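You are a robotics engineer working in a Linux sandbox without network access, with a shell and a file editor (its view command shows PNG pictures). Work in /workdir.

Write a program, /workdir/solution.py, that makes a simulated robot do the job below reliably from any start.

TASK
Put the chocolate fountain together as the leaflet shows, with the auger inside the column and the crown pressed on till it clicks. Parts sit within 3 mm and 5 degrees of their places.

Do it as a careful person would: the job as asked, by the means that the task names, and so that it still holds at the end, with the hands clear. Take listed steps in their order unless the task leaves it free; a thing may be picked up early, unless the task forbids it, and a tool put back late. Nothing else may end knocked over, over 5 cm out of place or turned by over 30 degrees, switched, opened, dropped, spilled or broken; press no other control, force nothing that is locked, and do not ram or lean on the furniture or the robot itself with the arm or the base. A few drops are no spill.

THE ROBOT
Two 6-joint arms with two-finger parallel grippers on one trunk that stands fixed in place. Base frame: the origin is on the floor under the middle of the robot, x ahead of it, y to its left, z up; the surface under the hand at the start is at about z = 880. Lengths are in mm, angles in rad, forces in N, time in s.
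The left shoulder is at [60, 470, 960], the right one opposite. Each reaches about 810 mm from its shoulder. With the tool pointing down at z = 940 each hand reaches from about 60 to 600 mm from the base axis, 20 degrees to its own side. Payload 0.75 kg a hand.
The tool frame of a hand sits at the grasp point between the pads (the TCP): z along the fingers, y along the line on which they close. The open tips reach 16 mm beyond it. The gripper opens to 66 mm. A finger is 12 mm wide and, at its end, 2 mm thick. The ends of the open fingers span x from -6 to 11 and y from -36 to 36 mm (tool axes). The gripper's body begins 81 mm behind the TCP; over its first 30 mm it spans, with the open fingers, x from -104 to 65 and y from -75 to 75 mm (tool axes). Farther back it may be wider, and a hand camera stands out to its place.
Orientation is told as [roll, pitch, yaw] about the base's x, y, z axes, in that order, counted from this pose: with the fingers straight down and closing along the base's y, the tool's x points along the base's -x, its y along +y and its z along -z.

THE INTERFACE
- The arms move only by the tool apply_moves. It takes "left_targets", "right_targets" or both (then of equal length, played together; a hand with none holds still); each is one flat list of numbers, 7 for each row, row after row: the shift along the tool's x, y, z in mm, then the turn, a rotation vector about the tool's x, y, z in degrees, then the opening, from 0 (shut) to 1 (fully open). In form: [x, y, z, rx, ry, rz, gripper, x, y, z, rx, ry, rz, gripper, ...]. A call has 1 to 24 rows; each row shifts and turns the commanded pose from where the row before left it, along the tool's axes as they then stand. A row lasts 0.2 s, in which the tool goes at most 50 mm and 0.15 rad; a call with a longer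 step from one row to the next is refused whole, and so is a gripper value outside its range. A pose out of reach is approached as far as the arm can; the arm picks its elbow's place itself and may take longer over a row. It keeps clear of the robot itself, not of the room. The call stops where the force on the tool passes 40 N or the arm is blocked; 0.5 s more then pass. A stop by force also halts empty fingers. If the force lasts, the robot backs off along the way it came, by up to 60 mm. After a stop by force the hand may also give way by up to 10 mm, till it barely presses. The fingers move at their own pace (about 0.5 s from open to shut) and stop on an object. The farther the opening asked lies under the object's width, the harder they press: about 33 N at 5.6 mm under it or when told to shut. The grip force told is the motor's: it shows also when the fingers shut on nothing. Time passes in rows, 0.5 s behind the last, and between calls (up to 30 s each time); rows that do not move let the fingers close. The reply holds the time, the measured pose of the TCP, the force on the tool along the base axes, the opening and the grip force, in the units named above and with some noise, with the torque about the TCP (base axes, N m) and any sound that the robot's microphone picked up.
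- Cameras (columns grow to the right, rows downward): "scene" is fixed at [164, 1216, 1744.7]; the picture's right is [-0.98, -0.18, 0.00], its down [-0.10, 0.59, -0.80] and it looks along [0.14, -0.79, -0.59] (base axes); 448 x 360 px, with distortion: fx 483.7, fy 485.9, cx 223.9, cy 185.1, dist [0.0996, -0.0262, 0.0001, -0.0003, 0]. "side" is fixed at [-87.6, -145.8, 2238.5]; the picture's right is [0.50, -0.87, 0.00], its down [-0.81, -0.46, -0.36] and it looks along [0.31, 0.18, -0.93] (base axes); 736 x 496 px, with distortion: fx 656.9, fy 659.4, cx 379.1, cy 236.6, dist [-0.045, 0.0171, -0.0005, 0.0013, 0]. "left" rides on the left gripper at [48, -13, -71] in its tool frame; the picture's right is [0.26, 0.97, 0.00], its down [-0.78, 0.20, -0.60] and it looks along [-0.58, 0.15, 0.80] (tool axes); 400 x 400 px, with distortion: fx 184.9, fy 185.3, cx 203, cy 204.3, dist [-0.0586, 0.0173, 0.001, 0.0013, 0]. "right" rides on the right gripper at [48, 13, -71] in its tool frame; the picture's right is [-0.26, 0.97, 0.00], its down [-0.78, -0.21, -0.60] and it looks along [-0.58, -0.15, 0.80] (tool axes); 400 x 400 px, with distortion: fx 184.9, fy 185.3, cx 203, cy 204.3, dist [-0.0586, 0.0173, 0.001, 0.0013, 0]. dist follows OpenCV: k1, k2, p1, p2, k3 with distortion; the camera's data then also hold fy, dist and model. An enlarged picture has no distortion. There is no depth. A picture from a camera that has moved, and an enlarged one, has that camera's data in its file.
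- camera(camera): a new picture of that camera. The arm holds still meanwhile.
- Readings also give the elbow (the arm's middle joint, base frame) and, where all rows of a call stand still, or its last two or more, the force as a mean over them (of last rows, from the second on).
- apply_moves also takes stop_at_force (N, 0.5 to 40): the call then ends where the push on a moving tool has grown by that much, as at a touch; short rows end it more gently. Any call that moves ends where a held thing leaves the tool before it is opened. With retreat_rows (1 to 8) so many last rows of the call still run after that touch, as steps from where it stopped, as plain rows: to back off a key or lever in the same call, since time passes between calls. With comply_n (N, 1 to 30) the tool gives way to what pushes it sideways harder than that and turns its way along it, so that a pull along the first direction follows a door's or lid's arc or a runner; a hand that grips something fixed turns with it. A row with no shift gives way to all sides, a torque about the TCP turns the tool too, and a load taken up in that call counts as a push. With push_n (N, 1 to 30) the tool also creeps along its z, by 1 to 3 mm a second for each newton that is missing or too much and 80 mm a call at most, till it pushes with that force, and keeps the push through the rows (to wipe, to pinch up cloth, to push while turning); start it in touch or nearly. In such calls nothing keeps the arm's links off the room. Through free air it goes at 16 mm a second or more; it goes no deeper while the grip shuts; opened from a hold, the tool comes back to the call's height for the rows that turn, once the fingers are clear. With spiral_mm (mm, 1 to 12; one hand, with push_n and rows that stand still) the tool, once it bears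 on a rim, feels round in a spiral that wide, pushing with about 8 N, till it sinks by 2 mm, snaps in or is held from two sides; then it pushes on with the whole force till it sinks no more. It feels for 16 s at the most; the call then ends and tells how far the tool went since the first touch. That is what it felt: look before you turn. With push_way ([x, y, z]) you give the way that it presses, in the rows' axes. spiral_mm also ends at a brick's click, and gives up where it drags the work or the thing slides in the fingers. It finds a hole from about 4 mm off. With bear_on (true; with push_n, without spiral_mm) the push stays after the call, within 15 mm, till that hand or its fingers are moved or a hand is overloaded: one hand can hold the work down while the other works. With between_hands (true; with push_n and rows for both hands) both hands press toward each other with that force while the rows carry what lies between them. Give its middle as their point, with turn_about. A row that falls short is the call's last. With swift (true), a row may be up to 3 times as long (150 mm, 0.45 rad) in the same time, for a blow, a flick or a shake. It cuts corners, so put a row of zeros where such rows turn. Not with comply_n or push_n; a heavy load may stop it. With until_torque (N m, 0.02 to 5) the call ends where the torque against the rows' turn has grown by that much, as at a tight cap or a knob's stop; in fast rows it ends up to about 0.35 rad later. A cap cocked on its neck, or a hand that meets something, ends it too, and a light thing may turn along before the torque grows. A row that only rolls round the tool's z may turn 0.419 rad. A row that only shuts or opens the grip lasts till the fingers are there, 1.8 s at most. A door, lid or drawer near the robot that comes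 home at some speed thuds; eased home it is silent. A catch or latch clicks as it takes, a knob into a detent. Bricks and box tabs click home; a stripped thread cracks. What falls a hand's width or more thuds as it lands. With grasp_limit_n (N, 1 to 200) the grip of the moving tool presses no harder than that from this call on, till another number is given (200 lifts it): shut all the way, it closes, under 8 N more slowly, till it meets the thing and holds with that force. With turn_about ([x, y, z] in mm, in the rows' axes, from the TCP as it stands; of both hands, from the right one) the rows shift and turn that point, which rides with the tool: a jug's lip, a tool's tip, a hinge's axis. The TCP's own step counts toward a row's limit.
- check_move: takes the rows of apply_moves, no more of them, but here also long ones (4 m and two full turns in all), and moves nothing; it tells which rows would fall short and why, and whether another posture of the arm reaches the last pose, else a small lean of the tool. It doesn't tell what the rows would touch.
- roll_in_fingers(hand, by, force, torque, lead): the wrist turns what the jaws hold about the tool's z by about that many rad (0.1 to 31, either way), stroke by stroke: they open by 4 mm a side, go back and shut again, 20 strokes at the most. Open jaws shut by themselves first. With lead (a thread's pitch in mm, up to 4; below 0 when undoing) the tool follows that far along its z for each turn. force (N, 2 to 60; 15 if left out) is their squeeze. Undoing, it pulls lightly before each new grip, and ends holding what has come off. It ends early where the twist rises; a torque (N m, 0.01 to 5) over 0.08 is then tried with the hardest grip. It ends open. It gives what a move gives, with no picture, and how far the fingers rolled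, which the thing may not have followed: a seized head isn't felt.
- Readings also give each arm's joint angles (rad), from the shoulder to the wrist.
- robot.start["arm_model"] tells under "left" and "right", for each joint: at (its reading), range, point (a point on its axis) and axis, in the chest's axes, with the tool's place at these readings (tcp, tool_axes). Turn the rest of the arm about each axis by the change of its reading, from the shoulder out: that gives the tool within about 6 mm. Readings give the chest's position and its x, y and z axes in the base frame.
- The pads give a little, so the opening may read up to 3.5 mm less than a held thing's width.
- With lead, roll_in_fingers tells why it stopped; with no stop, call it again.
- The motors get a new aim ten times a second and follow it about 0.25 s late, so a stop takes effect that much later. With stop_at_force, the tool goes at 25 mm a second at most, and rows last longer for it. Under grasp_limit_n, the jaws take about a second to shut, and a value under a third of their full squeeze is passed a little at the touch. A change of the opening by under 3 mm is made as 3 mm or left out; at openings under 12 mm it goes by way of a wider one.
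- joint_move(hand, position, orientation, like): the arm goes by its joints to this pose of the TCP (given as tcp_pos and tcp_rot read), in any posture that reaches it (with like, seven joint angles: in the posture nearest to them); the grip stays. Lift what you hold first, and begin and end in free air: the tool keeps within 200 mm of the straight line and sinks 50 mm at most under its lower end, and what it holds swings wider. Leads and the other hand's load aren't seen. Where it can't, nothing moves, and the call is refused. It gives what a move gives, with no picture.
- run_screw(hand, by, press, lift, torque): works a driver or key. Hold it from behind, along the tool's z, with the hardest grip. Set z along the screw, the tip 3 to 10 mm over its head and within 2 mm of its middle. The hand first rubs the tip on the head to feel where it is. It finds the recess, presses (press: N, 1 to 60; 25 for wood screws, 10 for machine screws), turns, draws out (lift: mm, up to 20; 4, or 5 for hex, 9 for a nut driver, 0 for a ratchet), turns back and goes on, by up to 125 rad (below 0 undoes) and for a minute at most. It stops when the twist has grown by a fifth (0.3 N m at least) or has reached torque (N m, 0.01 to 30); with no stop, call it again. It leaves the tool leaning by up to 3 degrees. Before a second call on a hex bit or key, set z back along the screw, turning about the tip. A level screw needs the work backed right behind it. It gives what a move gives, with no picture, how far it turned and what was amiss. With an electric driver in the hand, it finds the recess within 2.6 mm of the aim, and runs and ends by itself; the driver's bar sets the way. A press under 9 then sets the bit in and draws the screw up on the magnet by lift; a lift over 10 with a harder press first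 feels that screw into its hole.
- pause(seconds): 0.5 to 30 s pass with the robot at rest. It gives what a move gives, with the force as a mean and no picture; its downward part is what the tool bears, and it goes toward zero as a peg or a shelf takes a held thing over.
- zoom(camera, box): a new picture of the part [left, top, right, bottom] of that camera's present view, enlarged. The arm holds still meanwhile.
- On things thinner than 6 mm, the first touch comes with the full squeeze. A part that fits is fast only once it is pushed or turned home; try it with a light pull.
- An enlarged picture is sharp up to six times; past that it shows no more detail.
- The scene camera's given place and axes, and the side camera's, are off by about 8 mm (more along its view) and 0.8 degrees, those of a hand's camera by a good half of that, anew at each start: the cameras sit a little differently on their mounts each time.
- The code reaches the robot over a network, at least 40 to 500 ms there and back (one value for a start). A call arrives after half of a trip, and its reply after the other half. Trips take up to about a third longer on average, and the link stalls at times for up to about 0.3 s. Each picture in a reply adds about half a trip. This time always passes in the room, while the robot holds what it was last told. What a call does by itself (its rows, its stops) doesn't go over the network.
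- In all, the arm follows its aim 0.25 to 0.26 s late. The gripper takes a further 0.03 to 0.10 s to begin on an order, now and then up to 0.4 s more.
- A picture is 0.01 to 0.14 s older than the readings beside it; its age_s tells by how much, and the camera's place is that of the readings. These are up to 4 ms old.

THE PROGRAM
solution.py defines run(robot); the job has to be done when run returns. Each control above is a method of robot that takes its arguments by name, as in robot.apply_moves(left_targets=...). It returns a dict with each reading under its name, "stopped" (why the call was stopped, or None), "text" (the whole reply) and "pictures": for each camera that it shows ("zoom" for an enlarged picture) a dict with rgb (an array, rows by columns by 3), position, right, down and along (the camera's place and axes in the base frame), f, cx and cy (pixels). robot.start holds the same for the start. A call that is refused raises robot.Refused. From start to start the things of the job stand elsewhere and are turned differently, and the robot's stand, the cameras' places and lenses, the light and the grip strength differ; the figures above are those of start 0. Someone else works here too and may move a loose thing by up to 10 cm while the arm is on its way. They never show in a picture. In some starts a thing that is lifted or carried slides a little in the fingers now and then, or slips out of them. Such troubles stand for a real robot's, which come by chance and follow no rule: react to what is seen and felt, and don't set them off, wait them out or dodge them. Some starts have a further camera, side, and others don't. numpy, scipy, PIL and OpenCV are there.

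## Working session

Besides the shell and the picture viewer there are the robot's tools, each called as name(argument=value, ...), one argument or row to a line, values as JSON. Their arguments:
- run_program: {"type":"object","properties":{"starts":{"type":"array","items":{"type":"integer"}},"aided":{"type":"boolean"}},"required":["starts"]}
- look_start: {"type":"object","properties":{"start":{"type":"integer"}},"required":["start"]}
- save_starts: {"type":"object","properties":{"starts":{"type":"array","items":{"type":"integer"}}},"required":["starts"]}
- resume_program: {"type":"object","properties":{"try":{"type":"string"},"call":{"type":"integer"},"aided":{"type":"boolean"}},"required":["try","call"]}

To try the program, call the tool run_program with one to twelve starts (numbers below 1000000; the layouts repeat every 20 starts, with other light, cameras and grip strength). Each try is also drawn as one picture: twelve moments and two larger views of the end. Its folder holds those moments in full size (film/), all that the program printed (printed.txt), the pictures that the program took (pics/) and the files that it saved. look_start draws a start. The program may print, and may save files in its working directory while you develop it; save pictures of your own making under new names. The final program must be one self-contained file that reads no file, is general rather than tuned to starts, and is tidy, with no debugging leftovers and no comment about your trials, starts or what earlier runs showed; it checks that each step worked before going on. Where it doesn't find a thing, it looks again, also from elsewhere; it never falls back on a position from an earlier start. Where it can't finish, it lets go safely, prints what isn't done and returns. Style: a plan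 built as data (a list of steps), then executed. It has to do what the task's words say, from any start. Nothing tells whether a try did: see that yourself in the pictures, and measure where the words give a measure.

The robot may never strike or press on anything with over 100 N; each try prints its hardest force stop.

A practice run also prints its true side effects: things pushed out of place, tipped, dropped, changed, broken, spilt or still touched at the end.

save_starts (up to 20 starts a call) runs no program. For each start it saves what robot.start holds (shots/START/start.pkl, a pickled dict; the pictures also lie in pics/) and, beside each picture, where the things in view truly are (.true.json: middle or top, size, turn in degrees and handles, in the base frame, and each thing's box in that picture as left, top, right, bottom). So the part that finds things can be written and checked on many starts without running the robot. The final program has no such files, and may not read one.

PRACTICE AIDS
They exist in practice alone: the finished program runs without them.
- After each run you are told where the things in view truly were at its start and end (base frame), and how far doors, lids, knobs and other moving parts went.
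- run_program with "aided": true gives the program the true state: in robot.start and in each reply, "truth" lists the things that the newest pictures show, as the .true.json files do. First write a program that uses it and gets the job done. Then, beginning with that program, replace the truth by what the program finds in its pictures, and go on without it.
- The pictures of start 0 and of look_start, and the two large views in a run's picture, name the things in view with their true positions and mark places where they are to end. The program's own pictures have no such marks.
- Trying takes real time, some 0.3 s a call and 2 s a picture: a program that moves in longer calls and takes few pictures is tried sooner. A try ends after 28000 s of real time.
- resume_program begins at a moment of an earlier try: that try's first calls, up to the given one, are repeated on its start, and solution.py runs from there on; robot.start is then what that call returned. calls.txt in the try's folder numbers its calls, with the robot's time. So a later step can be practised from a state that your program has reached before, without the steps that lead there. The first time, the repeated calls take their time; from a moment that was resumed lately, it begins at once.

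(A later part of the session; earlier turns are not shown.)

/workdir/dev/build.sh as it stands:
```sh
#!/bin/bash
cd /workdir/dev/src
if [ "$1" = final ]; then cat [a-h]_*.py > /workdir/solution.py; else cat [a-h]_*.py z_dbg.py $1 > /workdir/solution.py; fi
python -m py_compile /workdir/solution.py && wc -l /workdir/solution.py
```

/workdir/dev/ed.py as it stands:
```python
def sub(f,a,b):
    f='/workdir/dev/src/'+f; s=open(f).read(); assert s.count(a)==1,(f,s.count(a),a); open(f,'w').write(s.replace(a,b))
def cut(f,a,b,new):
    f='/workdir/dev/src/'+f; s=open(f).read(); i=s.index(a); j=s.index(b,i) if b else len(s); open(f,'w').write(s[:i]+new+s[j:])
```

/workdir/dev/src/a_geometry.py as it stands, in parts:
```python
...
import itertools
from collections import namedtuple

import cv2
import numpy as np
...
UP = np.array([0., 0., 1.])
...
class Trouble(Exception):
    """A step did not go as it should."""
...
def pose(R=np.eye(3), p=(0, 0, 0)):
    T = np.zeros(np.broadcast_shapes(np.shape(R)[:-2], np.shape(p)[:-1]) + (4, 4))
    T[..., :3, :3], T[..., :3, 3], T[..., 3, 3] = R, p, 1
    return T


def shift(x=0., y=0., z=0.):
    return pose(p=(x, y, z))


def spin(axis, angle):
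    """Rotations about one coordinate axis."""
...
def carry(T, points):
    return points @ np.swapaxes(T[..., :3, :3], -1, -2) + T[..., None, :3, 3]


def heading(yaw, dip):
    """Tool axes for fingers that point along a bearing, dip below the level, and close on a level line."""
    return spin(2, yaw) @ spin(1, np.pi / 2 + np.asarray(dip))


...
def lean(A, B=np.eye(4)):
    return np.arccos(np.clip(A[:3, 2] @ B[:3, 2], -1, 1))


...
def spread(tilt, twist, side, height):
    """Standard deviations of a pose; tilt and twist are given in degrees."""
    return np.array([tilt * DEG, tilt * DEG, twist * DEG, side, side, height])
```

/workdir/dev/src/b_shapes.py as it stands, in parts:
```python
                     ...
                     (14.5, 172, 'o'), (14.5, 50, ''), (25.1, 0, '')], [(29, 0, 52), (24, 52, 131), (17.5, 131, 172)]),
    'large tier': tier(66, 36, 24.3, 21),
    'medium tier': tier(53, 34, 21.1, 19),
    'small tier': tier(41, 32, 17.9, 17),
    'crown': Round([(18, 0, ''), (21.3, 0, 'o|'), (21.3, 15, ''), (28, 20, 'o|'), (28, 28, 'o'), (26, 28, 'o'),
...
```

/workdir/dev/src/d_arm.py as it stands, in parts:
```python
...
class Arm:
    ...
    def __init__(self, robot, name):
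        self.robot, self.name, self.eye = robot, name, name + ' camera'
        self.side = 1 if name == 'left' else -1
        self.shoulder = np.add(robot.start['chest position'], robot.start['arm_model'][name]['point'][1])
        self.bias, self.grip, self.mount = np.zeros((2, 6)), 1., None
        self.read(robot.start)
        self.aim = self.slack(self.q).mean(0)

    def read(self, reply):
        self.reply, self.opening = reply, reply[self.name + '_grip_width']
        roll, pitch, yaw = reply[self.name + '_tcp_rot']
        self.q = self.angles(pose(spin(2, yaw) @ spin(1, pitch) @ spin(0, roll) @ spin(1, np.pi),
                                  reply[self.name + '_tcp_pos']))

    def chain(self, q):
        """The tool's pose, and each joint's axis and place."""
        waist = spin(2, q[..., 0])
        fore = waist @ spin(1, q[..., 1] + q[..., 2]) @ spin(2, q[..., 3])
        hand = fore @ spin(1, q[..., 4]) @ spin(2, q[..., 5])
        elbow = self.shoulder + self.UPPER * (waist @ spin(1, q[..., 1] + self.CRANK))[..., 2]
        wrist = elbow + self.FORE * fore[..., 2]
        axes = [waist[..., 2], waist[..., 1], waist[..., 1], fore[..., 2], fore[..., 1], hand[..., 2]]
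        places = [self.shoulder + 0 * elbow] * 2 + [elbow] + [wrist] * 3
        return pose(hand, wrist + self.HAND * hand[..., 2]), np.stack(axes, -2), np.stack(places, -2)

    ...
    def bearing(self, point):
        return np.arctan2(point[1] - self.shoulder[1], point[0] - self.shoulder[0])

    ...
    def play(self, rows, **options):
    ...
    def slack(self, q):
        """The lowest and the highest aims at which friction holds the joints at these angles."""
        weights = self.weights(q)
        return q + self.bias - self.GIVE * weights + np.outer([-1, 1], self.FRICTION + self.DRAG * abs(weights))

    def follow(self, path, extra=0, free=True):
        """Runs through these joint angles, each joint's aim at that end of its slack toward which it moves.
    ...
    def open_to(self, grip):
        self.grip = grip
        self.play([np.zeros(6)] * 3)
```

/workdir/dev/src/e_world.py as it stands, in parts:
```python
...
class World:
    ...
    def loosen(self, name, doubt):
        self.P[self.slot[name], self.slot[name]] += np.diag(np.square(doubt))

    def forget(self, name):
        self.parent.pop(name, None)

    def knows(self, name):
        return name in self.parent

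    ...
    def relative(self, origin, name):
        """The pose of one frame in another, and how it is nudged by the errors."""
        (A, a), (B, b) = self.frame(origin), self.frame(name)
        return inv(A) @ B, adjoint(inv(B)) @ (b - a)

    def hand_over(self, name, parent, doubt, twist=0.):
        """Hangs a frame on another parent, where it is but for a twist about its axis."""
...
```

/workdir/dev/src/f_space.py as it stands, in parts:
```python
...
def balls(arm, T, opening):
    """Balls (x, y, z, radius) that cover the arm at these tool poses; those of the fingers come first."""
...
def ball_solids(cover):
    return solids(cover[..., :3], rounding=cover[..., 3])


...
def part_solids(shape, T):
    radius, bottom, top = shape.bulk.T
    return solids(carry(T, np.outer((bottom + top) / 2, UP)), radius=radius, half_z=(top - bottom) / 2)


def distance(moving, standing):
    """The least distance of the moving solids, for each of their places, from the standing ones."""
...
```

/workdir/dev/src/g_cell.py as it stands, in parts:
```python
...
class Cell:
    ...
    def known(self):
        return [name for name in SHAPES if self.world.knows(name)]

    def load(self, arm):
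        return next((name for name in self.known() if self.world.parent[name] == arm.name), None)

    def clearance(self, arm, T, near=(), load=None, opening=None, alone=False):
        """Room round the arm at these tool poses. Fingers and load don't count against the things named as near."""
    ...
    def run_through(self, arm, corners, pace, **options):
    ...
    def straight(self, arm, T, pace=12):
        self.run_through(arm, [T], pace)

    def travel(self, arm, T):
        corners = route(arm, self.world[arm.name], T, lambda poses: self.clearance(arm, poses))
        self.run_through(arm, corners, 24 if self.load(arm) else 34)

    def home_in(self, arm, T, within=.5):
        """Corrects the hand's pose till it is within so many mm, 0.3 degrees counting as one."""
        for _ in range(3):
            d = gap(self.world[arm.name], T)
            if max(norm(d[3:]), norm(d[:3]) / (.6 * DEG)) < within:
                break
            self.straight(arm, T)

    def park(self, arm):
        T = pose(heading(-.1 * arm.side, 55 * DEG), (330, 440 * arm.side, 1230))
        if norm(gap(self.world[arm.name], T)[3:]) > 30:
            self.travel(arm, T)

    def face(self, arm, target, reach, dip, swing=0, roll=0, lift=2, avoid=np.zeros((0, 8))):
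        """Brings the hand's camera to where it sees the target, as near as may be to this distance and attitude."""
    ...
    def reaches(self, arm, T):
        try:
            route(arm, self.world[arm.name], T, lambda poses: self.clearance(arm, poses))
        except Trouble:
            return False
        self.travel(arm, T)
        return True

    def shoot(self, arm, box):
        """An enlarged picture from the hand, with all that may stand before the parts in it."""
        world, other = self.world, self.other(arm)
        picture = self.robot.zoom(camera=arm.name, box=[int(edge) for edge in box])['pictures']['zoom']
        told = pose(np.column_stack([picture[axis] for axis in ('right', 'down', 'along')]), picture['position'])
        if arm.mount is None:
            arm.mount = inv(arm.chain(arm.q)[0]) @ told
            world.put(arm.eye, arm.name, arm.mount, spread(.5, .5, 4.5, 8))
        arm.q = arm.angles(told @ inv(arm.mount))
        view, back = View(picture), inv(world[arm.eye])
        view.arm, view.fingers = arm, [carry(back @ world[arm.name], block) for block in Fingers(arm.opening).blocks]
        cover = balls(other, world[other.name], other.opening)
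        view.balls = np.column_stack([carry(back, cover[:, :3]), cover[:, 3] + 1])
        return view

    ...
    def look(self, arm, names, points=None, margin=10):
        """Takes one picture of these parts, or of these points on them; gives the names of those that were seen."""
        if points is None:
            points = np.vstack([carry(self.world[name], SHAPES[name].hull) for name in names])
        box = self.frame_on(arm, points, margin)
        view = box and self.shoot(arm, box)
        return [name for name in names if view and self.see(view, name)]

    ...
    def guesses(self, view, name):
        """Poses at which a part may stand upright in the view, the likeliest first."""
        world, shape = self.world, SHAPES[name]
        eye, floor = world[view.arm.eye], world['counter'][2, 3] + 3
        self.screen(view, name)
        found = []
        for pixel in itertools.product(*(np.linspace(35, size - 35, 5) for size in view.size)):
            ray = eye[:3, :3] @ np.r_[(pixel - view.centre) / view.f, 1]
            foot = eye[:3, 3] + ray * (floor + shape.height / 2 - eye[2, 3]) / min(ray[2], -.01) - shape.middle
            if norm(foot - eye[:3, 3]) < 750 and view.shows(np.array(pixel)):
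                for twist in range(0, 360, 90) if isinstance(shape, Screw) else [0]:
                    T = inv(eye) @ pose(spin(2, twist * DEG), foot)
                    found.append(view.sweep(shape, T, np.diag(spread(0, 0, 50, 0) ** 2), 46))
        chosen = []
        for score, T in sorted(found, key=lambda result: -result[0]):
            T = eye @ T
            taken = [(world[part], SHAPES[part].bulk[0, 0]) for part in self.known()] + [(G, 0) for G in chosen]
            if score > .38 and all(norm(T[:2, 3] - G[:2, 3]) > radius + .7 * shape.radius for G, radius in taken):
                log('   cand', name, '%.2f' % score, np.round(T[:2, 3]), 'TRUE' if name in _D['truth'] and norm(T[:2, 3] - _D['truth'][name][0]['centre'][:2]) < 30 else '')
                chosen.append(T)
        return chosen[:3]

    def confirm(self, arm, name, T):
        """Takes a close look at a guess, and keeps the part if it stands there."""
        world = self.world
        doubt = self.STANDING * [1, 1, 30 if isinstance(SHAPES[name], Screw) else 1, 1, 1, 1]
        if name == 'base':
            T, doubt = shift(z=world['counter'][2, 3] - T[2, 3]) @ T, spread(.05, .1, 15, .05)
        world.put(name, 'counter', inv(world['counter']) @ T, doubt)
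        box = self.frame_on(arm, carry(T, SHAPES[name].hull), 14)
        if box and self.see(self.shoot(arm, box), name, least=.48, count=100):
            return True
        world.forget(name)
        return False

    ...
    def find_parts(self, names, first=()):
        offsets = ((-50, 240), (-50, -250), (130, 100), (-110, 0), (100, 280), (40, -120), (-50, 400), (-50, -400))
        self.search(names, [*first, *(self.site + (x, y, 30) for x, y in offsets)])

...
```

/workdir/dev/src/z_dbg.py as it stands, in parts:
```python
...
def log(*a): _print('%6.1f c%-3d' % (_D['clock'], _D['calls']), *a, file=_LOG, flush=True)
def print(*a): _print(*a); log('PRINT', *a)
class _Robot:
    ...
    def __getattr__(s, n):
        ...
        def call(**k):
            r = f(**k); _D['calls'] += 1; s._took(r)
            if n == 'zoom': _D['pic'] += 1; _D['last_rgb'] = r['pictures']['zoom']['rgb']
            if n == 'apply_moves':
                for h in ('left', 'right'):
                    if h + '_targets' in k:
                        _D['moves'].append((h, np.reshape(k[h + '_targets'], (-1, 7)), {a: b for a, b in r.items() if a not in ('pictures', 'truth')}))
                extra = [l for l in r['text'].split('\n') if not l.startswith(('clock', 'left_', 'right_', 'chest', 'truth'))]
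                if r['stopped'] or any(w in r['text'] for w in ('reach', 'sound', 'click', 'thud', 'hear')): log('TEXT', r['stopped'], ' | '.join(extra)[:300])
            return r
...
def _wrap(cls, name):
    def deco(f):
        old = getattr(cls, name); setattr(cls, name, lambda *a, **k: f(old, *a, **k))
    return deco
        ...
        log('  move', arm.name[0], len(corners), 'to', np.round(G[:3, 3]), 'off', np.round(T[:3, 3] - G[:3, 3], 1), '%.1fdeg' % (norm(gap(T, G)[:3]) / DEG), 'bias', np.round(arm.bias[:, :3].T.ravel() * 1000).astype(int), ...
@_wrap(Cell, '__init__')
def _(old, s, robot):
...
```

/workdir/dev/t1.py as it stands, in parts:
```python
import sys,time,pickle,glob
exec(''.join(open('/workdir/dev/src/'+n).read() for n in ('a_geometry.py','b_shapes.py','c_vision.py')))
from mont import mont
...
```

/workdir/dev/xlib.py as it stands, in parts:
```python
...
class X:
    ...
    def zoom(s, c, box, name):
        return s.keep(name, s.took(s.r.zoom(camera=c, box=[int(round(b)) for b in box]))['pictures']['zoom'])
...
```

```bash
cd /workdir/dev; cp -r src src_v1; cat > src/h_job.py <<'EOF'
# ----------------------------------------------------------------------------------------------------------- the job

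Grip = namedtuple('Grip', 'height width dip')
Hold = namedtuple('Hold', 'cost arm grip dip pick_yaw place_yaw')
# A part's foot ends at a height over its host's foot. The fit is close for the last mm of the way, named by entry.
Seat = namedtuple('Seat', 'part host height entry clicks', defaults=[False])

PINCH = np.array([3.4, 0, 8])
STAND_OFF, HOVER = 70, 15
GRIPS = {
    'basin': [Grip(13, 49, 62)],
    'auger': [Grip(57, 25.5, 38)],
    'column': [Grip(75, 47.4, 25), Grip(112, 41, 25), Grip(35, 56, 25)],
    'large tier': [Grip(30.5, 55, 36)],
    'medium tier': [Grip(28.5, 48.6, 36)],
    'small tier': [Grip(26.5, 42.2, 38)],
    'crown': [Grip(23, 56, 42)],
}


def gripping(foot, grip, yaw, dip):
    """The tool's pose when it holds an upright part whose foot is here."""
    return pose(heading(yaw, dip), foot + grip.height * UP) @ shift(*-PINCH)


class Fitter(Cell):
    """Picks parts up and sets them on their seats."""

    def __init__(self, robot):
        super().__init__(robot)
        self.stack, self.vacant, self.hold, self.troubles = ['base'], [], None, 0

    def stack_top(self):
        return max(self.world[name][2, 3] + SHAPES[name].height for name in self.stack)

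    def foot_of(self, seat):
        return carry(self.world[seat.host], seat.height * UP[None])[0]

    def over_stack(self, name):
        return norm((self.world[name] - self.world['base'])[:2, 3]) < 40

    def offset(self, seat):
        """How far a part is from its seat: sideways, upward, and its lean in degrees."""
        T = self.world.relative(seat.host, seat.part)[0]
        return norm(T[:2, 3]), T[2, 3] - seat.height, lean(T) / DEG

    def seated(self, seat):
        side, rise, tilt = self.offset(seat)
        return side < 2.5 and abs(rise) < 2.7 and tilt < 4

    def attitudes(self, arm, name, grip, dips, foot, rise):
        """For each dip, the cost and the yaw of the best way to handle a part between this foot and a rise above it."""
        near = self.stack if norm((foot - self.site)[:2]) < 40 else ['counter']
        swings = np.arange(-80, 81, 10)
        yaws = arm.bearing(foot) + swings * DEG
        T = gripping(foot, grip, yaws, dips[:, None])
        grasp = inv(T) @ shift(*foot)
        lifted, backed = np.array([shift(z=rise * share) @ T for share in (0, .5, 1)]), T @ shift(z=-STAND_OFF)
        leeway = np.minimum(arm.leeway(lifted).min(0), arm.leeway(backed))
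        own = distance(ball_solids(balls(arm, T, 0))[..., 8:, :], part_solids(SHAPES[name], shift(*foot))) + 4
        room = np.min([*self.clearance(arm, lifted, near, (name, grasp), 66, True), own,
                       self.clearance(arm, backed, near, (name, inv(backed) @ shift(*foot)), 66, True)], 0)
        cost = .1 * abs(swings) + 50 * np.exp(-room / 6) + 40 * np.exp(-leeway / .08)
        cost += DICE.uniform(0, 3 * self.troubles, cost.shape)
        cost[(room < 1) | (leeway < 0)] = np.inf
        return cost.min(1), yaws[cost.argmin(1)]

    def hold_for(self, arm, name, start, end, rise):
        """The best way for one arm to take a part from one foot to another."""
        holds = []
        for rank, grip in enumerate(GRIPS[name]):
            dips = (grip.dip + np.arange(-20, 29, 4)) * DEG
            pick_costs, pick_yaws = self.attitudes(arm, name, grip, dips, start, 50)
            place_costs, place_yaws = self.attitudes(arm, name, grip, dips, end, rise)
            costs = pick_costs + place_costs + .5 * abs(dips / DEG - grip.dip) + 12 * rank
            best = costs.argmin()
            holds.append(Hold(costs[best], arm, grip, dips[best], pick_yaws[best], place_yaws[best]))
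        return min(holds, key=lambda hold: hold.cost)

    def choose(self, seat):
        """A hold, and the vacant spot where it hands the part on to the other arm if one arm can't do all."""
        name, start, end = seat.part, self.world[seat.part][:3, 3], self.foot_of(seat)
        rise = self.stack_top() + HOVER - end[2]
        options = [(hold.cost, hold, None) for arm in self.arms for hold in [self.hold_for(arm, name, start, end, rise)]]
        if min(option[0] for option in options) > 40:
            for arm, spot in itertools.product(self.arms, self.vacant):
                first = self.hold_for(arm, name, start, spot, 50)
                if first.cost < np.inf:
                    second = self.hold_for(self.other(arm), name, spot, end, rise)
                    options.append((first.cost + second.cost + 15, first, spot))
        cost, hold, spot = min(options, key=lambda option: option[0])
        if cost == np.inf:
            raise Trouble(f'no arm can bring the {name} to its seat')
        return hold, spot

    def go(self, arm, T, then=()):
        """Travels to a pose, with the other arm out of the way of it and of the poses that follow."""
        other = self.other(arm)
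        needed = ball_solids(balls(arm, np.array([T, *then]), 66))
        if distance(needed, ball_solids(balls(other, self.world[other.name], 66))).min() < 55:
            self.park(other)
        if not self.reaches(arm, T):
            self.park(other)
            self.travel(arm, T)

    def take(self, name, hold):
        arm, world = hold.arm, self.world

        def goal(back):
            return gripping(world[name][:3, 3], hold.grip, hold.pick_yaw, hold.dip) @ shift(z=-back)
        arm.grip = min(1, (hold.grip.width + 26) / 66)
        self.go(arm, goal(STAND_OFF), [goal(0)])
        self.hold = hold
        world.loosen(name, spread(.1, 30, 5, .5))
        for back in (34, 0, None):
            if not self.look(arm, [name]):
                raise Trouble(f'the {name} is not where it was')
            self.home_in(arm, goal(back or 0), 1 if back is None else 1.5)
        if not self.over_stack(name):
            self.vacant.append(world[name][:3, 3])
        arm.open_to(0)
        if not -5 < arm.opening - hold.grip.width < 2.5:
            raise Trouble(f'the {name} is not between the fingers')
        world.hand_over(name, arm.name, spread(1, 3, 1, .5))
        self.lift(name)

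    def lift(self, name):
        """Raises the held part off the counter, or off the stack."""
        arm, world = self.hold.arm, self.world
        rise = self.stack_top() + HOVER - world[name][2, 3] if self.over_stack(name) else 50
        self.straight(arm, shift(z=max(rise, 1)) @ world[arm.name])
        self.feel(name)

    def feel(self, name):
        """Finds how the held part sits in the fingers."""
        for slide in (spread(.7, 2, .5, .7), spread(6, 15, 3, 6)):
            self.world.loosen(name, slide)
            if self.look(self.hold.arm, [name]):
                return
        raise Trouble(f'the {name} does not show in the hand')

    def carrying(self, name, foot):
        """The tool's pose that brings the held part to this pose of its foot, at the hold's yaw."""
        T = foot @ inv(self.world.relative(self.hold.arm.name, name)[0])
        swing = self.hold.place_yaw - np.arctan2(-T[0, 1], T[1, 1])
        return foot @ pose(spin(2, swing)) @ inv(foot) @ T

    def above(self, seat, rise):
        """The tool's pose that holds the part this high over its seat."""
        return self.carrying(seat.part, self.world[seat.host] @ shift(z=seat.height + rise))

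    def set_down(self, name, spot):
        arm = self.hold.arm
        self.go(arm, self.carrying(name, shift(*spot + 50 * UP)))
        self.feel(name)
        self.home_in(arm, self.carrying(name, shift(*spot + 8 * UP)), 1.5)
        self.run_through(arm, [self.carrying(name, shift(*spot - 3 * UP))], 4, free=False)
        self.let_go(name, 'counter')
        self.look(arm, [name])

    def let_go(self, name, parent):
        arm, grip, world = self.hold.arm, self.hold.grip, self.world
        self.run_through(arm, [world[arm.name]], 4, free=False)
        arm.open_to(max(arm.grip, min(1, (grip.width + 22) / 66)))
        if self.load(arm):
            world.hand_over(name, parent, spread(1, 5, 1, 1))
        self.hold = None
        self.straight(arm, shift(z=8) @ world[arm.name] @ shift(z=-STAND_OFF))

    def watch(self, arm, seat, avoid=np.zeros((0, 8))):
        """Brings a hand's camera to where it sees the part meet its host."""
        target = self.foot_of(seat) + 10 * UP
        return self.face(arm, target, 120 + .8 * SHAPES[seat.part].radius, 36, lift=15, avoid=avoid)

    def inspect(self, seat):
        """Looks with both hands at the held part and at what it is to fit on."""
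        arm, below = self.hold.arm, list(dict.fromkeys([self.stack[-1], seat.host]))
        self.feel(seat.part)
        for part in self.stack[1:]:
            self.world.loosen(part, spread(.05, .5, .2, .02))
        self.look(self.other(arm), below + [seat.part])
        self.look(arm, below)

    def line_up(self, seat):
        """Centres the held part just over the close fit."""
        for _ in range(4):
            self.straight(self.hold.arm, self.above(seat, seat.entry + 5), 6)
            self.inspect(seat)
            side, _, tilt = self.offset(seat)
            if side < .7 and tilt < .8:
                return

    def lower(self, seat):
        """Lowers the held part in short steps, till it is down or stays behind."""
        rise = seat.entry + 5
        while rise > -5 and self.offset(seat)[1] > 1.2:
            step, before = 3 if rise > seat.entry - 5 else np.clip(rise - 1, 2, 10), self.offset(seat)[1]
            rise -= step
            self.run_through(self.hold.arm, [self.above(seat, rise)], 4, free=rise > seat.entry)
            now = self.offset(seat)[1]
            if now - rise > 7 or now - rise > 2.5 and before - now < .4 * step:
                break
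        self.inspect(seat)

    def insert(self, seat):
        arm = self.hold.arm
        hover = self.stack_top() + HOVER - self.foot_of(seat)[2]
        way = np.array([self.above(seat, hover), self.above(seat, 0), self.above(seat, 0) @ shift(z=-STAND_OFF)])
        if arm.leeway(way).min() < -.06 or self.clearance(arm, way[:2], self.stack, alone=True).min() < -3:
            raise Trouble(f'the {seat.part} sits badly in the fingers')
        self.go(arm, way[0], way)
        self.watch(self.other(arm), seat, ball_solids(balls(arm, way, 66)).reshape(-1, 8))
        for rise in np.linspace(hover, seat.entry + 5, int((hover - seat.entry) / 40) + 2)[:-1]:
            self.home_in(arm, self.above(seat, rise), 2)
            self.inspect(seat)
        for _ in range(6):
            self.line_up(seat)
            self.lower(seat)
            if self.offset(seat)[1] < 3 or self.clicked(seat):
                return
        raise Trouble(f'the {seat.part} hangs up')

    def clicked(self, seat):
        return seat.clicks and any(arm.clicked for arm in self.arms)

    def press(self, seat):
        """Presses the held part straight down, harder and harder till it clicks, then takes the push off."""
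        arm = self.hold.arm
        for newtons in (12, 18, 24, 30, 30):
            if not self.clicked(seat):
                arm.push(newtons)
        arm.push(1)
        arm.push(1)

    def bring(self, seat):
        """Takes the part to its seat, or to where the other arm can take it on."""
        hold, spot = self.choose(seat)
        self.take(seat.part, hold)
        if spot is not None:
            return self.set_down(seat.part, spot)
        hold.arm.clicked = False
        self.insert(seat)
        if seat.clicks:
            self.press(seat)
        self.let_go(seat.part, seat.host)
        if not [arm for arm in self.arms if self.look(arm, [seat.part])]:
            raise Trouble(f'the {seat.part} does not show on its seat')

    def empty_hand(self, seat):
        """Puts down what the working hand may hold, and draws the hand back. Tells whether the part's place is known."""
        name, hold = seat.part, self.hold
        if hold is None:
            return False
        hold.arm.read(self.robot.pause(seconds=1))
        held = self.load(hold.arm) and hold.arm.opening > 10
        if not held or self.seated(seat) or self.clicked(seat):
            self.let_go(name, 'counter')
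            return False
        self.straight(hold.arm, shift(z=max(self.stack_top() + HOVER - self.world[name][2, 3], 1) * self.over_stack(name))
                      @ self.world[hold.arm.name])
        ways = [(*self.attitudes(hold.arm, name, hold.grip, np.array([hold.dip]), spot, 50), spot) for spot in self.vacant]
        _, (yaw,), spot = min(ways, key=lambda way: way[0][0])
        self.hold = hold._replace(place_yaw=yaw)
        self.set_down(name, spot)
        return True

    def find_again(self, seat):
        """Looks for a part that got away: on the stack if it was last there, then on the counter."""
        name, world = seat.part, self.world
        last = [np.r_[world[name][:2, 3], self.site[2] + 30]] if world.knows(name) else []
        if last and self.over_stack(name):
            for arm, rise in itertools.product(self.arms, (0, seat.entry)):
                world.put(name, seat.host, shift(z=seat.height + rise), spread(3, 90, 1.5, 4))
                if self.watch(arm, seat) and self.look(arm, [name]):
                    return
        world.forget(name)
        self.find_parts([name], last)

    def fit(self, seat):
        """Works on one part till it is seen on its seat; after a trouble, takes stock and goes on from there."""
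        name, world, upset = seat.part, self.world, False
        for arm in self.arms:
            arm.clicked = False
        for self.troubles in range(9):
            try:
                if upset and not self.empty_hand(seat):
                    self.find_again(seat)
                if not self.clicked(seat) and (seat.clicks or not self.seated(seat)):
                    self.bring(seat)
                upset = False
            except Trouble as why:
                print(f'Taking stock: {why}.')
                upset = True
            if not upset and self.seated(seat) and (self.clicked(seat) or not seat.clicks):
                twist = gap(world[seat.host], world[name])[2]
                world.put(name, seat.host, pose(spin(2, twist), seat.height * UP),
                          spread(1 if name == 'auger' else .15, 10, .4, .3))
                return self.stack.append(name)
        if self.hold:
            self.empty_hand(seat)
        raise Trouble(f'the {name} does not get onto its seat')

    def withdraw(self):
        """Takes both hands clear of the fountain."""
        for arm in self.arms:
            self.park(arm)


Step = namedtuple('Step', 'text action arguments', defaults=[()])
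PLAN = [
    Step('find the base and the parts', Fitter.survey),
    Step('set the basin on the base', Fitter.fit, [Seat('basin', 'base', 72, 22)]),
    Step('set the auger on the drive pin', Fitter.fit, [Seat('auger', 'base', 94, 18)]),
    Step('set the column over the auger', Fitter.fit, [Seat('column', 'basin', 3, 18)]),
    Step('slide the large tier on', Fitter.fit, [Seat('large tier', 'column', 33.5, 40)]),
    Step('slide the medium tier on', Fitter.fit, [Seat('medium tier', 'column', 76.4, 38)]),
    Step('slide the small tier on', Fitter.fit, [Seat('small tier', 'column', 116.3, 41)]),
    Step('press the crown on till it clicks', Fitter.fit, [Seat('crown', 'column', 160, 12, clicks=True)]),
    Step('take the hands clear', Fitter.withdraw),
]


def run(robot):
    fitter = Fitter(robot)
    for number, step in enumerate(PLAN):
        try:
            step.action(fitter, *step.arguments)
        except Trouble as why:
            print(f'Stopped: {why}. Not done: ' + '; '.join(left.text for left in PLAN[number:]) + '.')
            return
    print('The fountain is put together.')
EOF
python - <<'EOF'
from ed import *
sub('d_arm.py',"self.bias, self.grip, self.mount = np.zeros((2, 6)), 1., None","self.bias, self.grip, self.mount, self.clicked = np.zeros((2, 6)), 1., None, False")
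sub('d_arm.py',"""        roll, pitch, yaw = reply""","""        self.clicked |= any(sound in str(reply.get('heard')) for sound in ('snap', 'click'))
        roll, pitch, yaw = reply""")
sub('d_arm.py',"""        self.play([np.zeros(6)] * 3)
""","""        self.play([np.zeros(6)] * 3)

    def push(self, newtons):
        \"\"\"Bears straight down with this force.\"\"\"
        down = [float(-part) for part in self.chain(self.aim)[0][2, :3]]
        self.play([np.zeros(6)] * 9, push_n=newtons, push_way=down)
        if newtons < 3:
            self.aim = self.slack(self.q).mean(0)
""")
sub('g_cell.py',"""                log('   cand', name, '%.2f' % score, np.round(T[:2, 3]), 'TRUE' if name in _D['truth'] and norm(T[:2, 3] - _D['truth'][name][0]['centre'][:2]) < 30 else '')
""","")
sub('g_cell.py',"least=.48, count=100","least=.48, count=70")
sub('z_dbg.py',"""@_wrap(Cell, '__init__')""","""@_wrap(Cell, 'confirm')
def _(old, s, arm, name, T):
    r = old(s, arm, name, T); log('   cand', name, np.round(T[:2, 3]), r, 'TRUE' if name in _D['truth'] and norm(T[:2, 3] - _D['truth'][name][0]['centre'][:2]) < 30 else ''); return r
@_wrap(Fitter, 'choose')
def _(old, s, seat):
    hold, spot = old(s, seat)
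    log('HOLD', seat.part, hold.arm.name, tuple(hold.grip), 'cost %.0f dip %.0f yaws %.0f %.0f' % (hold.cost, hold.dip / DEG, hold.pick_yaw / DEG, hold.place_yaw / DEG), spot, 'at', s.world[seat.part][:3, 3]); return hold, spot
def _off(s, seat): return '%s lean %.1f' % (s.world.relative(seat.host, seat.part)[0][:3, 3] - seat.height * UP, s.offset(seat)[2])
@_wrap(Fitter, 'inspect')
def _(old, s, seat):
    old(s, seat); log('   insp', _off(s, seat))
@_wrap(Fitter, 'lower')
def _(old, s, seat):
    a = _off(s, seat); old(s, seat); log('LOWER', seat.part, a, '->', _off(s, seat))
@_wrap(Fitter, 'feel')
def _(old, s, name):
    A = s.world.relative(s.hold.arm.name, name)[0]; old(s, name); B = s.world.relative(s.hold.arm.name, name)[0]
    if lean(A, B) > 2 * DEG or norm(A[:3, 3] - B[:3, 3]) > 2.5: log('SLID', name, B[:3, 3] - A[:3, 3], '%.1fdeg' % (lean(A, B) / DEG))
@_wrap(Fitter, 'bring')
def _(old, s, seat):
    old(s, seat); log('BROUGHT', seat.part, _off(s, seat), 'from base', s.world.relative('base', seat.part)[0][:2, 3], 'truth', _D['truth'].get(seat.part, ({},))[0].get('centre'))
@_wrap(Arm, 'push')
def _(old, s, n):
    try: old(s, n)
    finally: log('PUSH', n, s.reply[s.name + '_tcp_pos'], s.reply[s.name + '_contact_force'], s.opening, s.reply.get('heard'))
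@_wrap(Cell, '__init__')""")
sub('z_dbg.py',"any(w in r['text'] for w in ('reach', 'sound', 'click', 'thud', 'hear'))","extra and extra != ['']")
EOF
./build.sh
```

```text
1327 /workdir/solution.py
```

```bash
cd /workdir/dev; python - <<'EOF'
from ed import *
sub('a_geometry.py',"from collections import namedtuple\n","from collections import namedtuple\nfrom contextlib import suppress\n")
sub('d_arm.py',"""        self.clicked |= any(sound in str(reply.get('heard')) for sound in ('snap', 'click'))
""","""        self.listen(reply)
""")
sub('d_arm.py',"""    def chain(self, q):""","""    def listen(self, reply):
        self.clicked |= any(sound in str(reply.get('heard')) for sound in ('snap', 'click'))

    def chain(self, q):""")
sub('g_cell.py',"""        picture = self.robot.zoom(camera=arm.name, box=[int(edge) for edge in box])['pictures']['zoom']
""","""        reply = self.robot.zoom(camera=arm.name, box=[int(edge) for edge in box])
        arm.listen(reply)
        picture = reply['pictures']['zoom']
""")
sub('h_job.py',"""        self.straight(arm, shift(z=8) @ world[arm.name] @ shift(z=-STAND_OFF))
""","""        ways = [shift(z=up) @ world[arm.name] @ shift(z=-back) for up, back in ((8, STAND_OFF), (30, 40), (50, 0), (0, 0))]
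        self.straight(arm, next(T for T in ways if arm.leeway(T) > -.1 or T is ways[-1]))
""")
sub('h_job.py',"""        self.feel(name)
        self.home_in(arm, self.carrying(name, shift(*spot + 8 * UP)), 1.5)""","""        with suppress(Trouble):
            self.feel(name)
        self.home_in(arm, self.carrying(name, shift(*spot + 8 * UP)), 1.5)""")
sub('h_job.py',"""        if self.hold:
            self.empty_hand(seat)
        raise""","""        with suppress(Trouble):
            self.empty_hand(seat)
        raise""")
sub('h_job.py',"""PLAN[number:]) + '.')
""","""PLAN[number:]) + '.')
            with suppress(Trouble):
                fitter.withdraw()
""")
sub('h_job.py',"""        self.lift(name)

""","""        self.lift(name, 50)
        self.feel(name)

""")
cut('h_job.py',"    def lift(self","    def feel",'''    def lift(self, name, rise):
        """Raises the held part by so much, or clear of the stack if it is on it."""
        if self.over_stack(name):
            rise = max(self.stack_top() + HOVER - self.world[name][2, 3], 0)
        self.straight(self.hold.arm, shift(z=rise) @ self.world[self.hold.arm.name])

''')
cut('h_job.py',"        self.straight(hold.arm, shift(z=max(","        ways = [(*self","        self.lift(name, 0)\n")
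EOF
./build.sh
cat > sm.sh <<'EOF'
#!/bin/bash
# summary of runs
for d in "$@"; do echo "== $d"; grep -E "HOLD|SLID|TROUBLE|TEXT|PRINT|BROUGHT|LOWER|PUSH" $d/log.txt | cut -c1-170; done
EOF
chmod +x sm.sh
```

```text
1336 /workdir/solution.py
```

run_program(
  starts=[0,8,15,6],
  aided=true,
)

```text
start 0: the program ran to its end; ended at 709 s after 512 calls; force stops 0; side effects: none; picture: runs/015_start0/film.png
truly, at the start (base frame, mm): fountain base middle [390.0, 150.0, 936.0], turned -90.0 degrees; fountain basin middle [345.0, 473.0, 903.0], turned -87.0 degrees; fountain auger middle [299.0, 331.0, 961.0], turned -87.0 degrees; fountain column middle [564.0, 185.0, 966.0], turned 108.0 degrees; large fountain tier middle [402.0, -51.0, 903.0], turned -90.0 degrees; medium fountain tier middle [304.0, -160.0, 902.0], turned -90.0 degrees; small fountain tier middle [426.0, -199.0, 901.0], turned -90.0 degrees; fountain crown middle [285.0, -30.0, 899.0], turned -90.0 degrees; blue tray middle [360.0, -115.0, 886.0], turned -90.0 degrees; leaflet middle [578.0, -115.0, 1013.0], turned -90.0 degrees; blue tray middle [355.0, 433.0, 891.0], turned -87.0 degrees; kitchen scale tare button middle [514.0, 485.0, 899.0], slid to -0.0 (shut 0.0, open 2.0); chocolate chip jar middle [727.0, 129.0, 1236.0], turned -90.0 degrees; jar lid middle [550.0, -380.0, 972.0], turned -80.0 degrees; cracker bag middle [727.0, 202.0, 994.0], turned -90.0 degrees
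truly, at the end (base frame, mm): fountain base middle [390.0, 150.0, 936.0], turned -90.0 degrees; fountain basin middle [390.0, 149.0, 970.0], turned -129.0 degrees; fountain auger middle [390.0, 150.0, 1050.0], turned -81.0 degrees; fountain column middle [390.0, 149.0, 1042.0], turned 135.0 degrees; large fountain tier middle [390.0, 149.0, 1008.0], turned -128.0 degrees; medium fountain tier middle [390.0, 149.0, 1051.0], turned -75.0 degrees; small fountain tier middle [390.0, 149.0, 1090.0], turned -33.0 degrees; fountain crown middle [390.0, 149.0, 1130.0], turned -96.0 degrees; jar lid middle [550.0, -380.0, 972.0], turned -80.0 degrees; blue tray middle [355.0, 433.0, 891.0], turned -87.0 degrees; kitchen scale tare button middle [514.0, 485.0, 899.0], slid to -0.0 (shut 0.0, open 2.0); popping corn jar middle [550.0, -380.0, 927.0], turned -80.0 degrees; ramekin middle [370.0, 710.0, 903.0], turned -90.0 degrees; kitchen scale middle [600.0, 540.0, 889.0], turned -90.0 degrees
truly, parts that move: kitchen scale tare button slides from 0 (shut) to 2 (open) mm: -0 at the start, -0 to -0 on the way, -0 at the end; top right pantry counter drawer slides from 0 (shut) to 705 (open) mm: 0 at the start, 0 to 0 on the way, 0 at the end; middle pantry counter cupboard door turns from 0 (shut) to 94 (open) degrees: 0 at the start, 0 to 0 on the way, 0 at the end
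Taking stock: the left arm stopped: stopped in row 7 (left hand): the held thing left the tool; the commanded pose is now the measured one.
Taking stock: the right arm stopped: stopped in row 8 (right hand): the held thing left the tool; the commanded pose is now the measured one.
The fountain is put together.
cpu 51 calls 512 pics 242 clock 709

start 8: the program ran to its end; ended at 285 s after 258 calls; force stops 0; side effects: fountain tier large is still touched; picture: runs/015_start8/film.png
truly, at the start (base frame, mm): fountain base middle [490.0, 150.0, 936.0], turned -90.0 degrees; fountain basin middle [437.0, 464.0, 903.0], turned -86.0 degrees; fountain auger middle [394.0, 321.0, 961.0], turned -86.0 degrees; fountain column middle [469.0, 319.0, 971.0], turned -101.0 degrees; large fountain tier middle [488.0, -28.0, 903.0], turned -92.0 degrees; medium fountain tier middle [387.0, -134.0, 902.0], turned -92.0 degrees; small fountain tier middle [507.0, -177.0, 901.0], turned -92.0 degrees; fountain crown middle [371.0, -4.0, 899.0], turned -92.0 degrees; blue tray middle [444.0, -91.0, 886.0], turned -92.0 degrees; blue tray middle [447.0, 424.0, 891.0], turned -86.0 degrees; leaflet middle [678.0, -115.0, 1013.0], turned -90.0 degrees
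truly, at the end (base frame, mm): fountain base middle [490.0, 150.0, 936.0], turned -90.0 degrees; fountain basin middle [491.0, 150.0, 970.0], turned -122.0 degrees; fountain auger middle [490.0, 150.0, 1050.0], turned -148.0 degrees; fountain column middle [490.0, 150.0, 1042.0], turned -107.0 degrees; large fountain tier middle [489.0, -28.0, 955.0], turned -91.0 degrees; medium fountain tier middle [387.0, -134.0, 902.0], turned -92.0 degrees; small fountain tier middle [507.0, -177.0, 901.0], turned -92.0 degrees; fountain crown middle [371.0, -4.0, 899.0], turned -92.0 degrees; blue tray middle [444.0, -91.0, 886.0], turned -92.0 degrees; leaflet middle [678.0, -115.0, 1013.0], turned -90.0 degrees; fruit chew pouch middle [841.0, -131.0, 990.0], turned -93.0 degrees; jar lid middle [849.0, 7.0, 1045.0], turned -87.0 degrees; peanut butter jar middle [848.0, 88.0, 990.0], turned -90.0 degrees; jar lid middle [848.0, 88.0, 1044.0], turned -90.0 degrees; jar lid middle [650.0, -380.0, 972.0], turned -80.0 degrees; fruit chew pouch middle [860.0, -137.0, 978.0], turned -93.0 degrees
truly, parts that move: kitchen scale tare button slides from 0 (shut) to 2 (open) mm: -0 at the start, -0 to -0 on the way, -0 at the end
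Taking stock: the left arm has no clear way.
Taking stock: the left arm has no clear way.
Taking stock: the left arm has no clear way.
Taking stock: the left arm has no clear way.
Taking stock: the left arm has no clear way.
Taking stock: the left arm has no clear way.
Taking stock: the left arm has no clear way.
Taking stock: the left arm has no clear way.
Taking stock: the left arm has no clear way.
Stopped: the large tier does not get onto its seat. Not done: slide the large tier on; slide the medium tier on; slide the small tier on; press the crown on till it clicks; take the hands clear.
cpu 35 calls 258 pics 127 clock 285

start 15: the program ran to its end; ended at 582 s after 409 calls; force stops 0; side effects: none; picture: runs/015_start15/film.png
truly, at the start (base frame, mm): fountain base middle [390.0, 0.0, 936.0], turned -90.0 degrees; fountain basin middle [352.0, 313.0, 903.0], turned -92.0 degrees; fountain auger middle [296.0, 175.0, 961.0], turned -92.0 degrees; fountain column middle [601.0, 191.0, 966.0], turned 172.0 degrees; large fountain tier middle [388.0, -200.0, 903.0], turned -92.0 degrees; medium fountain tier middle [287.0, -306.0, 902.0], turned -92.0 degrees; small fountain tier middle [407.0, -349.0, 901.0], turned -92.0 degrees; fountain crown middle [254.0, -190.0, 899.0], turned -75.0 degrees; blue tray middle [344.0, -263.0, 886.0], turned -92.0 degrees; leaflet middle [578.0, -265.0, 1013.0], turned -90.0 degrees; blue tray middle [359.0, 273.0, 891.0], turned -92.0 degrees; kitchen scale tare button middle [514.0, 335.0, 899.0], slid to -0.0 (shut 0.0, open 2.0); chopped peanut jar middle [728.0, -153.0, 1236.0], turned -90.0 degrees; jar lid middle [749.0, -143.0, 1045.0], turned -87.0 degrees; wafer pack middle [723.0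, -241.0, 975.0], turned -93.0 degrees; wooden jar lid middle [728.0, -153.0, 1286.0], turned -90.0 degrees
truly, at the end (base frame, mm): fountain base middle [390.0, 0.0, 936.0], turned -90.0 degrees; fountain basin middle [390.0, 0.0, 970.0], turned -114.0 degrees; fountain auger middle [390.0, 0.0, 1050.0], turned -80.0 degrees; fountain column middle [390.0, 1.0, 1042.0], turned 149.0 degrees; large fountain tier middle [390.0, 0.0, 1008.0], turned -94.0 degrees; medium fountain tier middle [390.0, 1.0, 1051.0], turned -113.0 degrees; small fountain tier middle [390.0, 0.0, 1090.0], turned -76.0 degrees; fountain crown middle [390.0, 1.0, 1130.0], turned -67.0 degrees; jar lid middle [550.0, -530.0, 972.0], turned -80.0 degrees; ramekin middle [370.0, 560.0, 903.0], turned -90.0 degrees; blue tray middle [344.0, -263.0, 886.0], turned -92.0 degrees; popping corn jar middle [550.0, -530.0, 927.0], turned -80.0 degrees; blue tray middle [359.0, 274.0, 891.0], turned -92.0 degrees; kitchen scale tare button middle [514.0, 335.0, 899.0], slid to -0.0 (shut 0.0, open 2.0); leaflet middle [578.0, -265.0, 1013.0], turned -90.0 degrees; ramekin middle [500.0, 570.0, 903.0], turned -90.0 degrees
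truly, parts that move: kitchen scale tare button slides from 0 (shut) to 2 (open) mm: -0 at the start, -0 to -0 on the way, -0 at the end; nut mill crank turns from 0 (shut) to 360 (open) degrees: 0 at the start, 0 to 0 on the way, 0 at the end
Taking stock: the crown does not show on its seat.
The fountain is put together.
cpu 38 calls 409 pics 191 clock 582

start 6: the program ran to its end; ended at 310 s after 287 calls; force stops 0; side effects: none; picture: runs/015_start6/film.png
truly, at the start (base frame, mm): fountain base middle [490.0, 0.0, 936.0], turned -90.0 degrees; fountain basin middle [444.0, 320.0, 903.0], turned -87.0 degrees; fountain auger middle [399.0, 178.0, 961.0], turned -87.0 degrees; fountain column middle [641.0, 12.0, 966.0], turned 26.0 degrees; large fountain tier middle [477.0, -191.0, 903.0], turned -91.0 degrees; medium fountain tier middle [377.0, -299.0, 902.0], turned -91.0 degrees; small fountain tier middle [499.0, -340.0, 901.0], turned -91.0 degrees; fountain crown middle [360.0, -169.0, 899.0], turned -91.0 degrees; blue tray middle [434.0, -255.0, 886.0], turned -91.0 degrees; blue tray middle [454.0, 281.0, 891.0], turned -87.0 degrees; leaflet middle [678.0, -265.0, 1013.0], turned -90.0 degrees
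truly, at the end (base frame, mm): fountain base middle [490.0, 0.0, 936.0], turned -90.0 degrees; fountain basin middle [489.0, 0.0, 970.0], turned -129.0 degrees; fountain auger middle [490.0, 0.0, 1050.0], turned -63.0 degrees; fountain column middle [490.0, 0.0, 1042.0], turned 14.0 degrees; large fountain tier middle [491.0, 1.0, 1008.0], turned -127.0 degrees; medium fountain tier middle [389.0, -249.0, 902.0], turned -91.0 degrees; small fountain tier middle [499.0, -340.0, 901.0], turned -91.0 degrees; fountain crown middle [360.0, -169.0, 899.0], turned -91.0 degrees; blue tray middle [434.0, -255.0, 886.0], turned -91.0 degrees; leaflet middle [678.0, -265.0, 1013.0], turned -90.0 degrees; ramekin middle [470.0, 560.0, 903.0], turned -90.0 degrees; blue tray middle [454.0, 281.0, 891.0], turned -87.0 degrees; jar lid middle [650.0, -530.0, 972.0], turned -80.0 degrees; popping corn jar middle [650.0, -530.0, 927.0], turned -80.0 degrees
truly, parts that move: kitchen scale tare button slides from 0 (shut) to 2 (open) mm: -0 at the start, -0 to -0 on the way, -0 at the end; top right pantry counter drawer slides from 0 (shut) to 705 (open) mm: 0 at the start, 0 to 0 on the way, 0 at the end
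Taking stock: the medium tier is not where it was.
Taking stock: the right arm has no clear way.
Taking stock: the right arm has no clear way.
Taking stock: the right arm has no clear way.
Taking stock: the right arm has no clear way.
Taking stock: the right arm has no clear way.
Taking stock: the right arm has no clear way.
Taking stock: the right arm has no clear way.
Taking stock: the right arm has no clear way.
Stopped: the medium tier does not get onto its seat. Not done: slide the medium tier on; slide the small tier on; press the crown on till it clicks; take the hands clear.
cpu 30 calls 287 pics 138 clock 310
```

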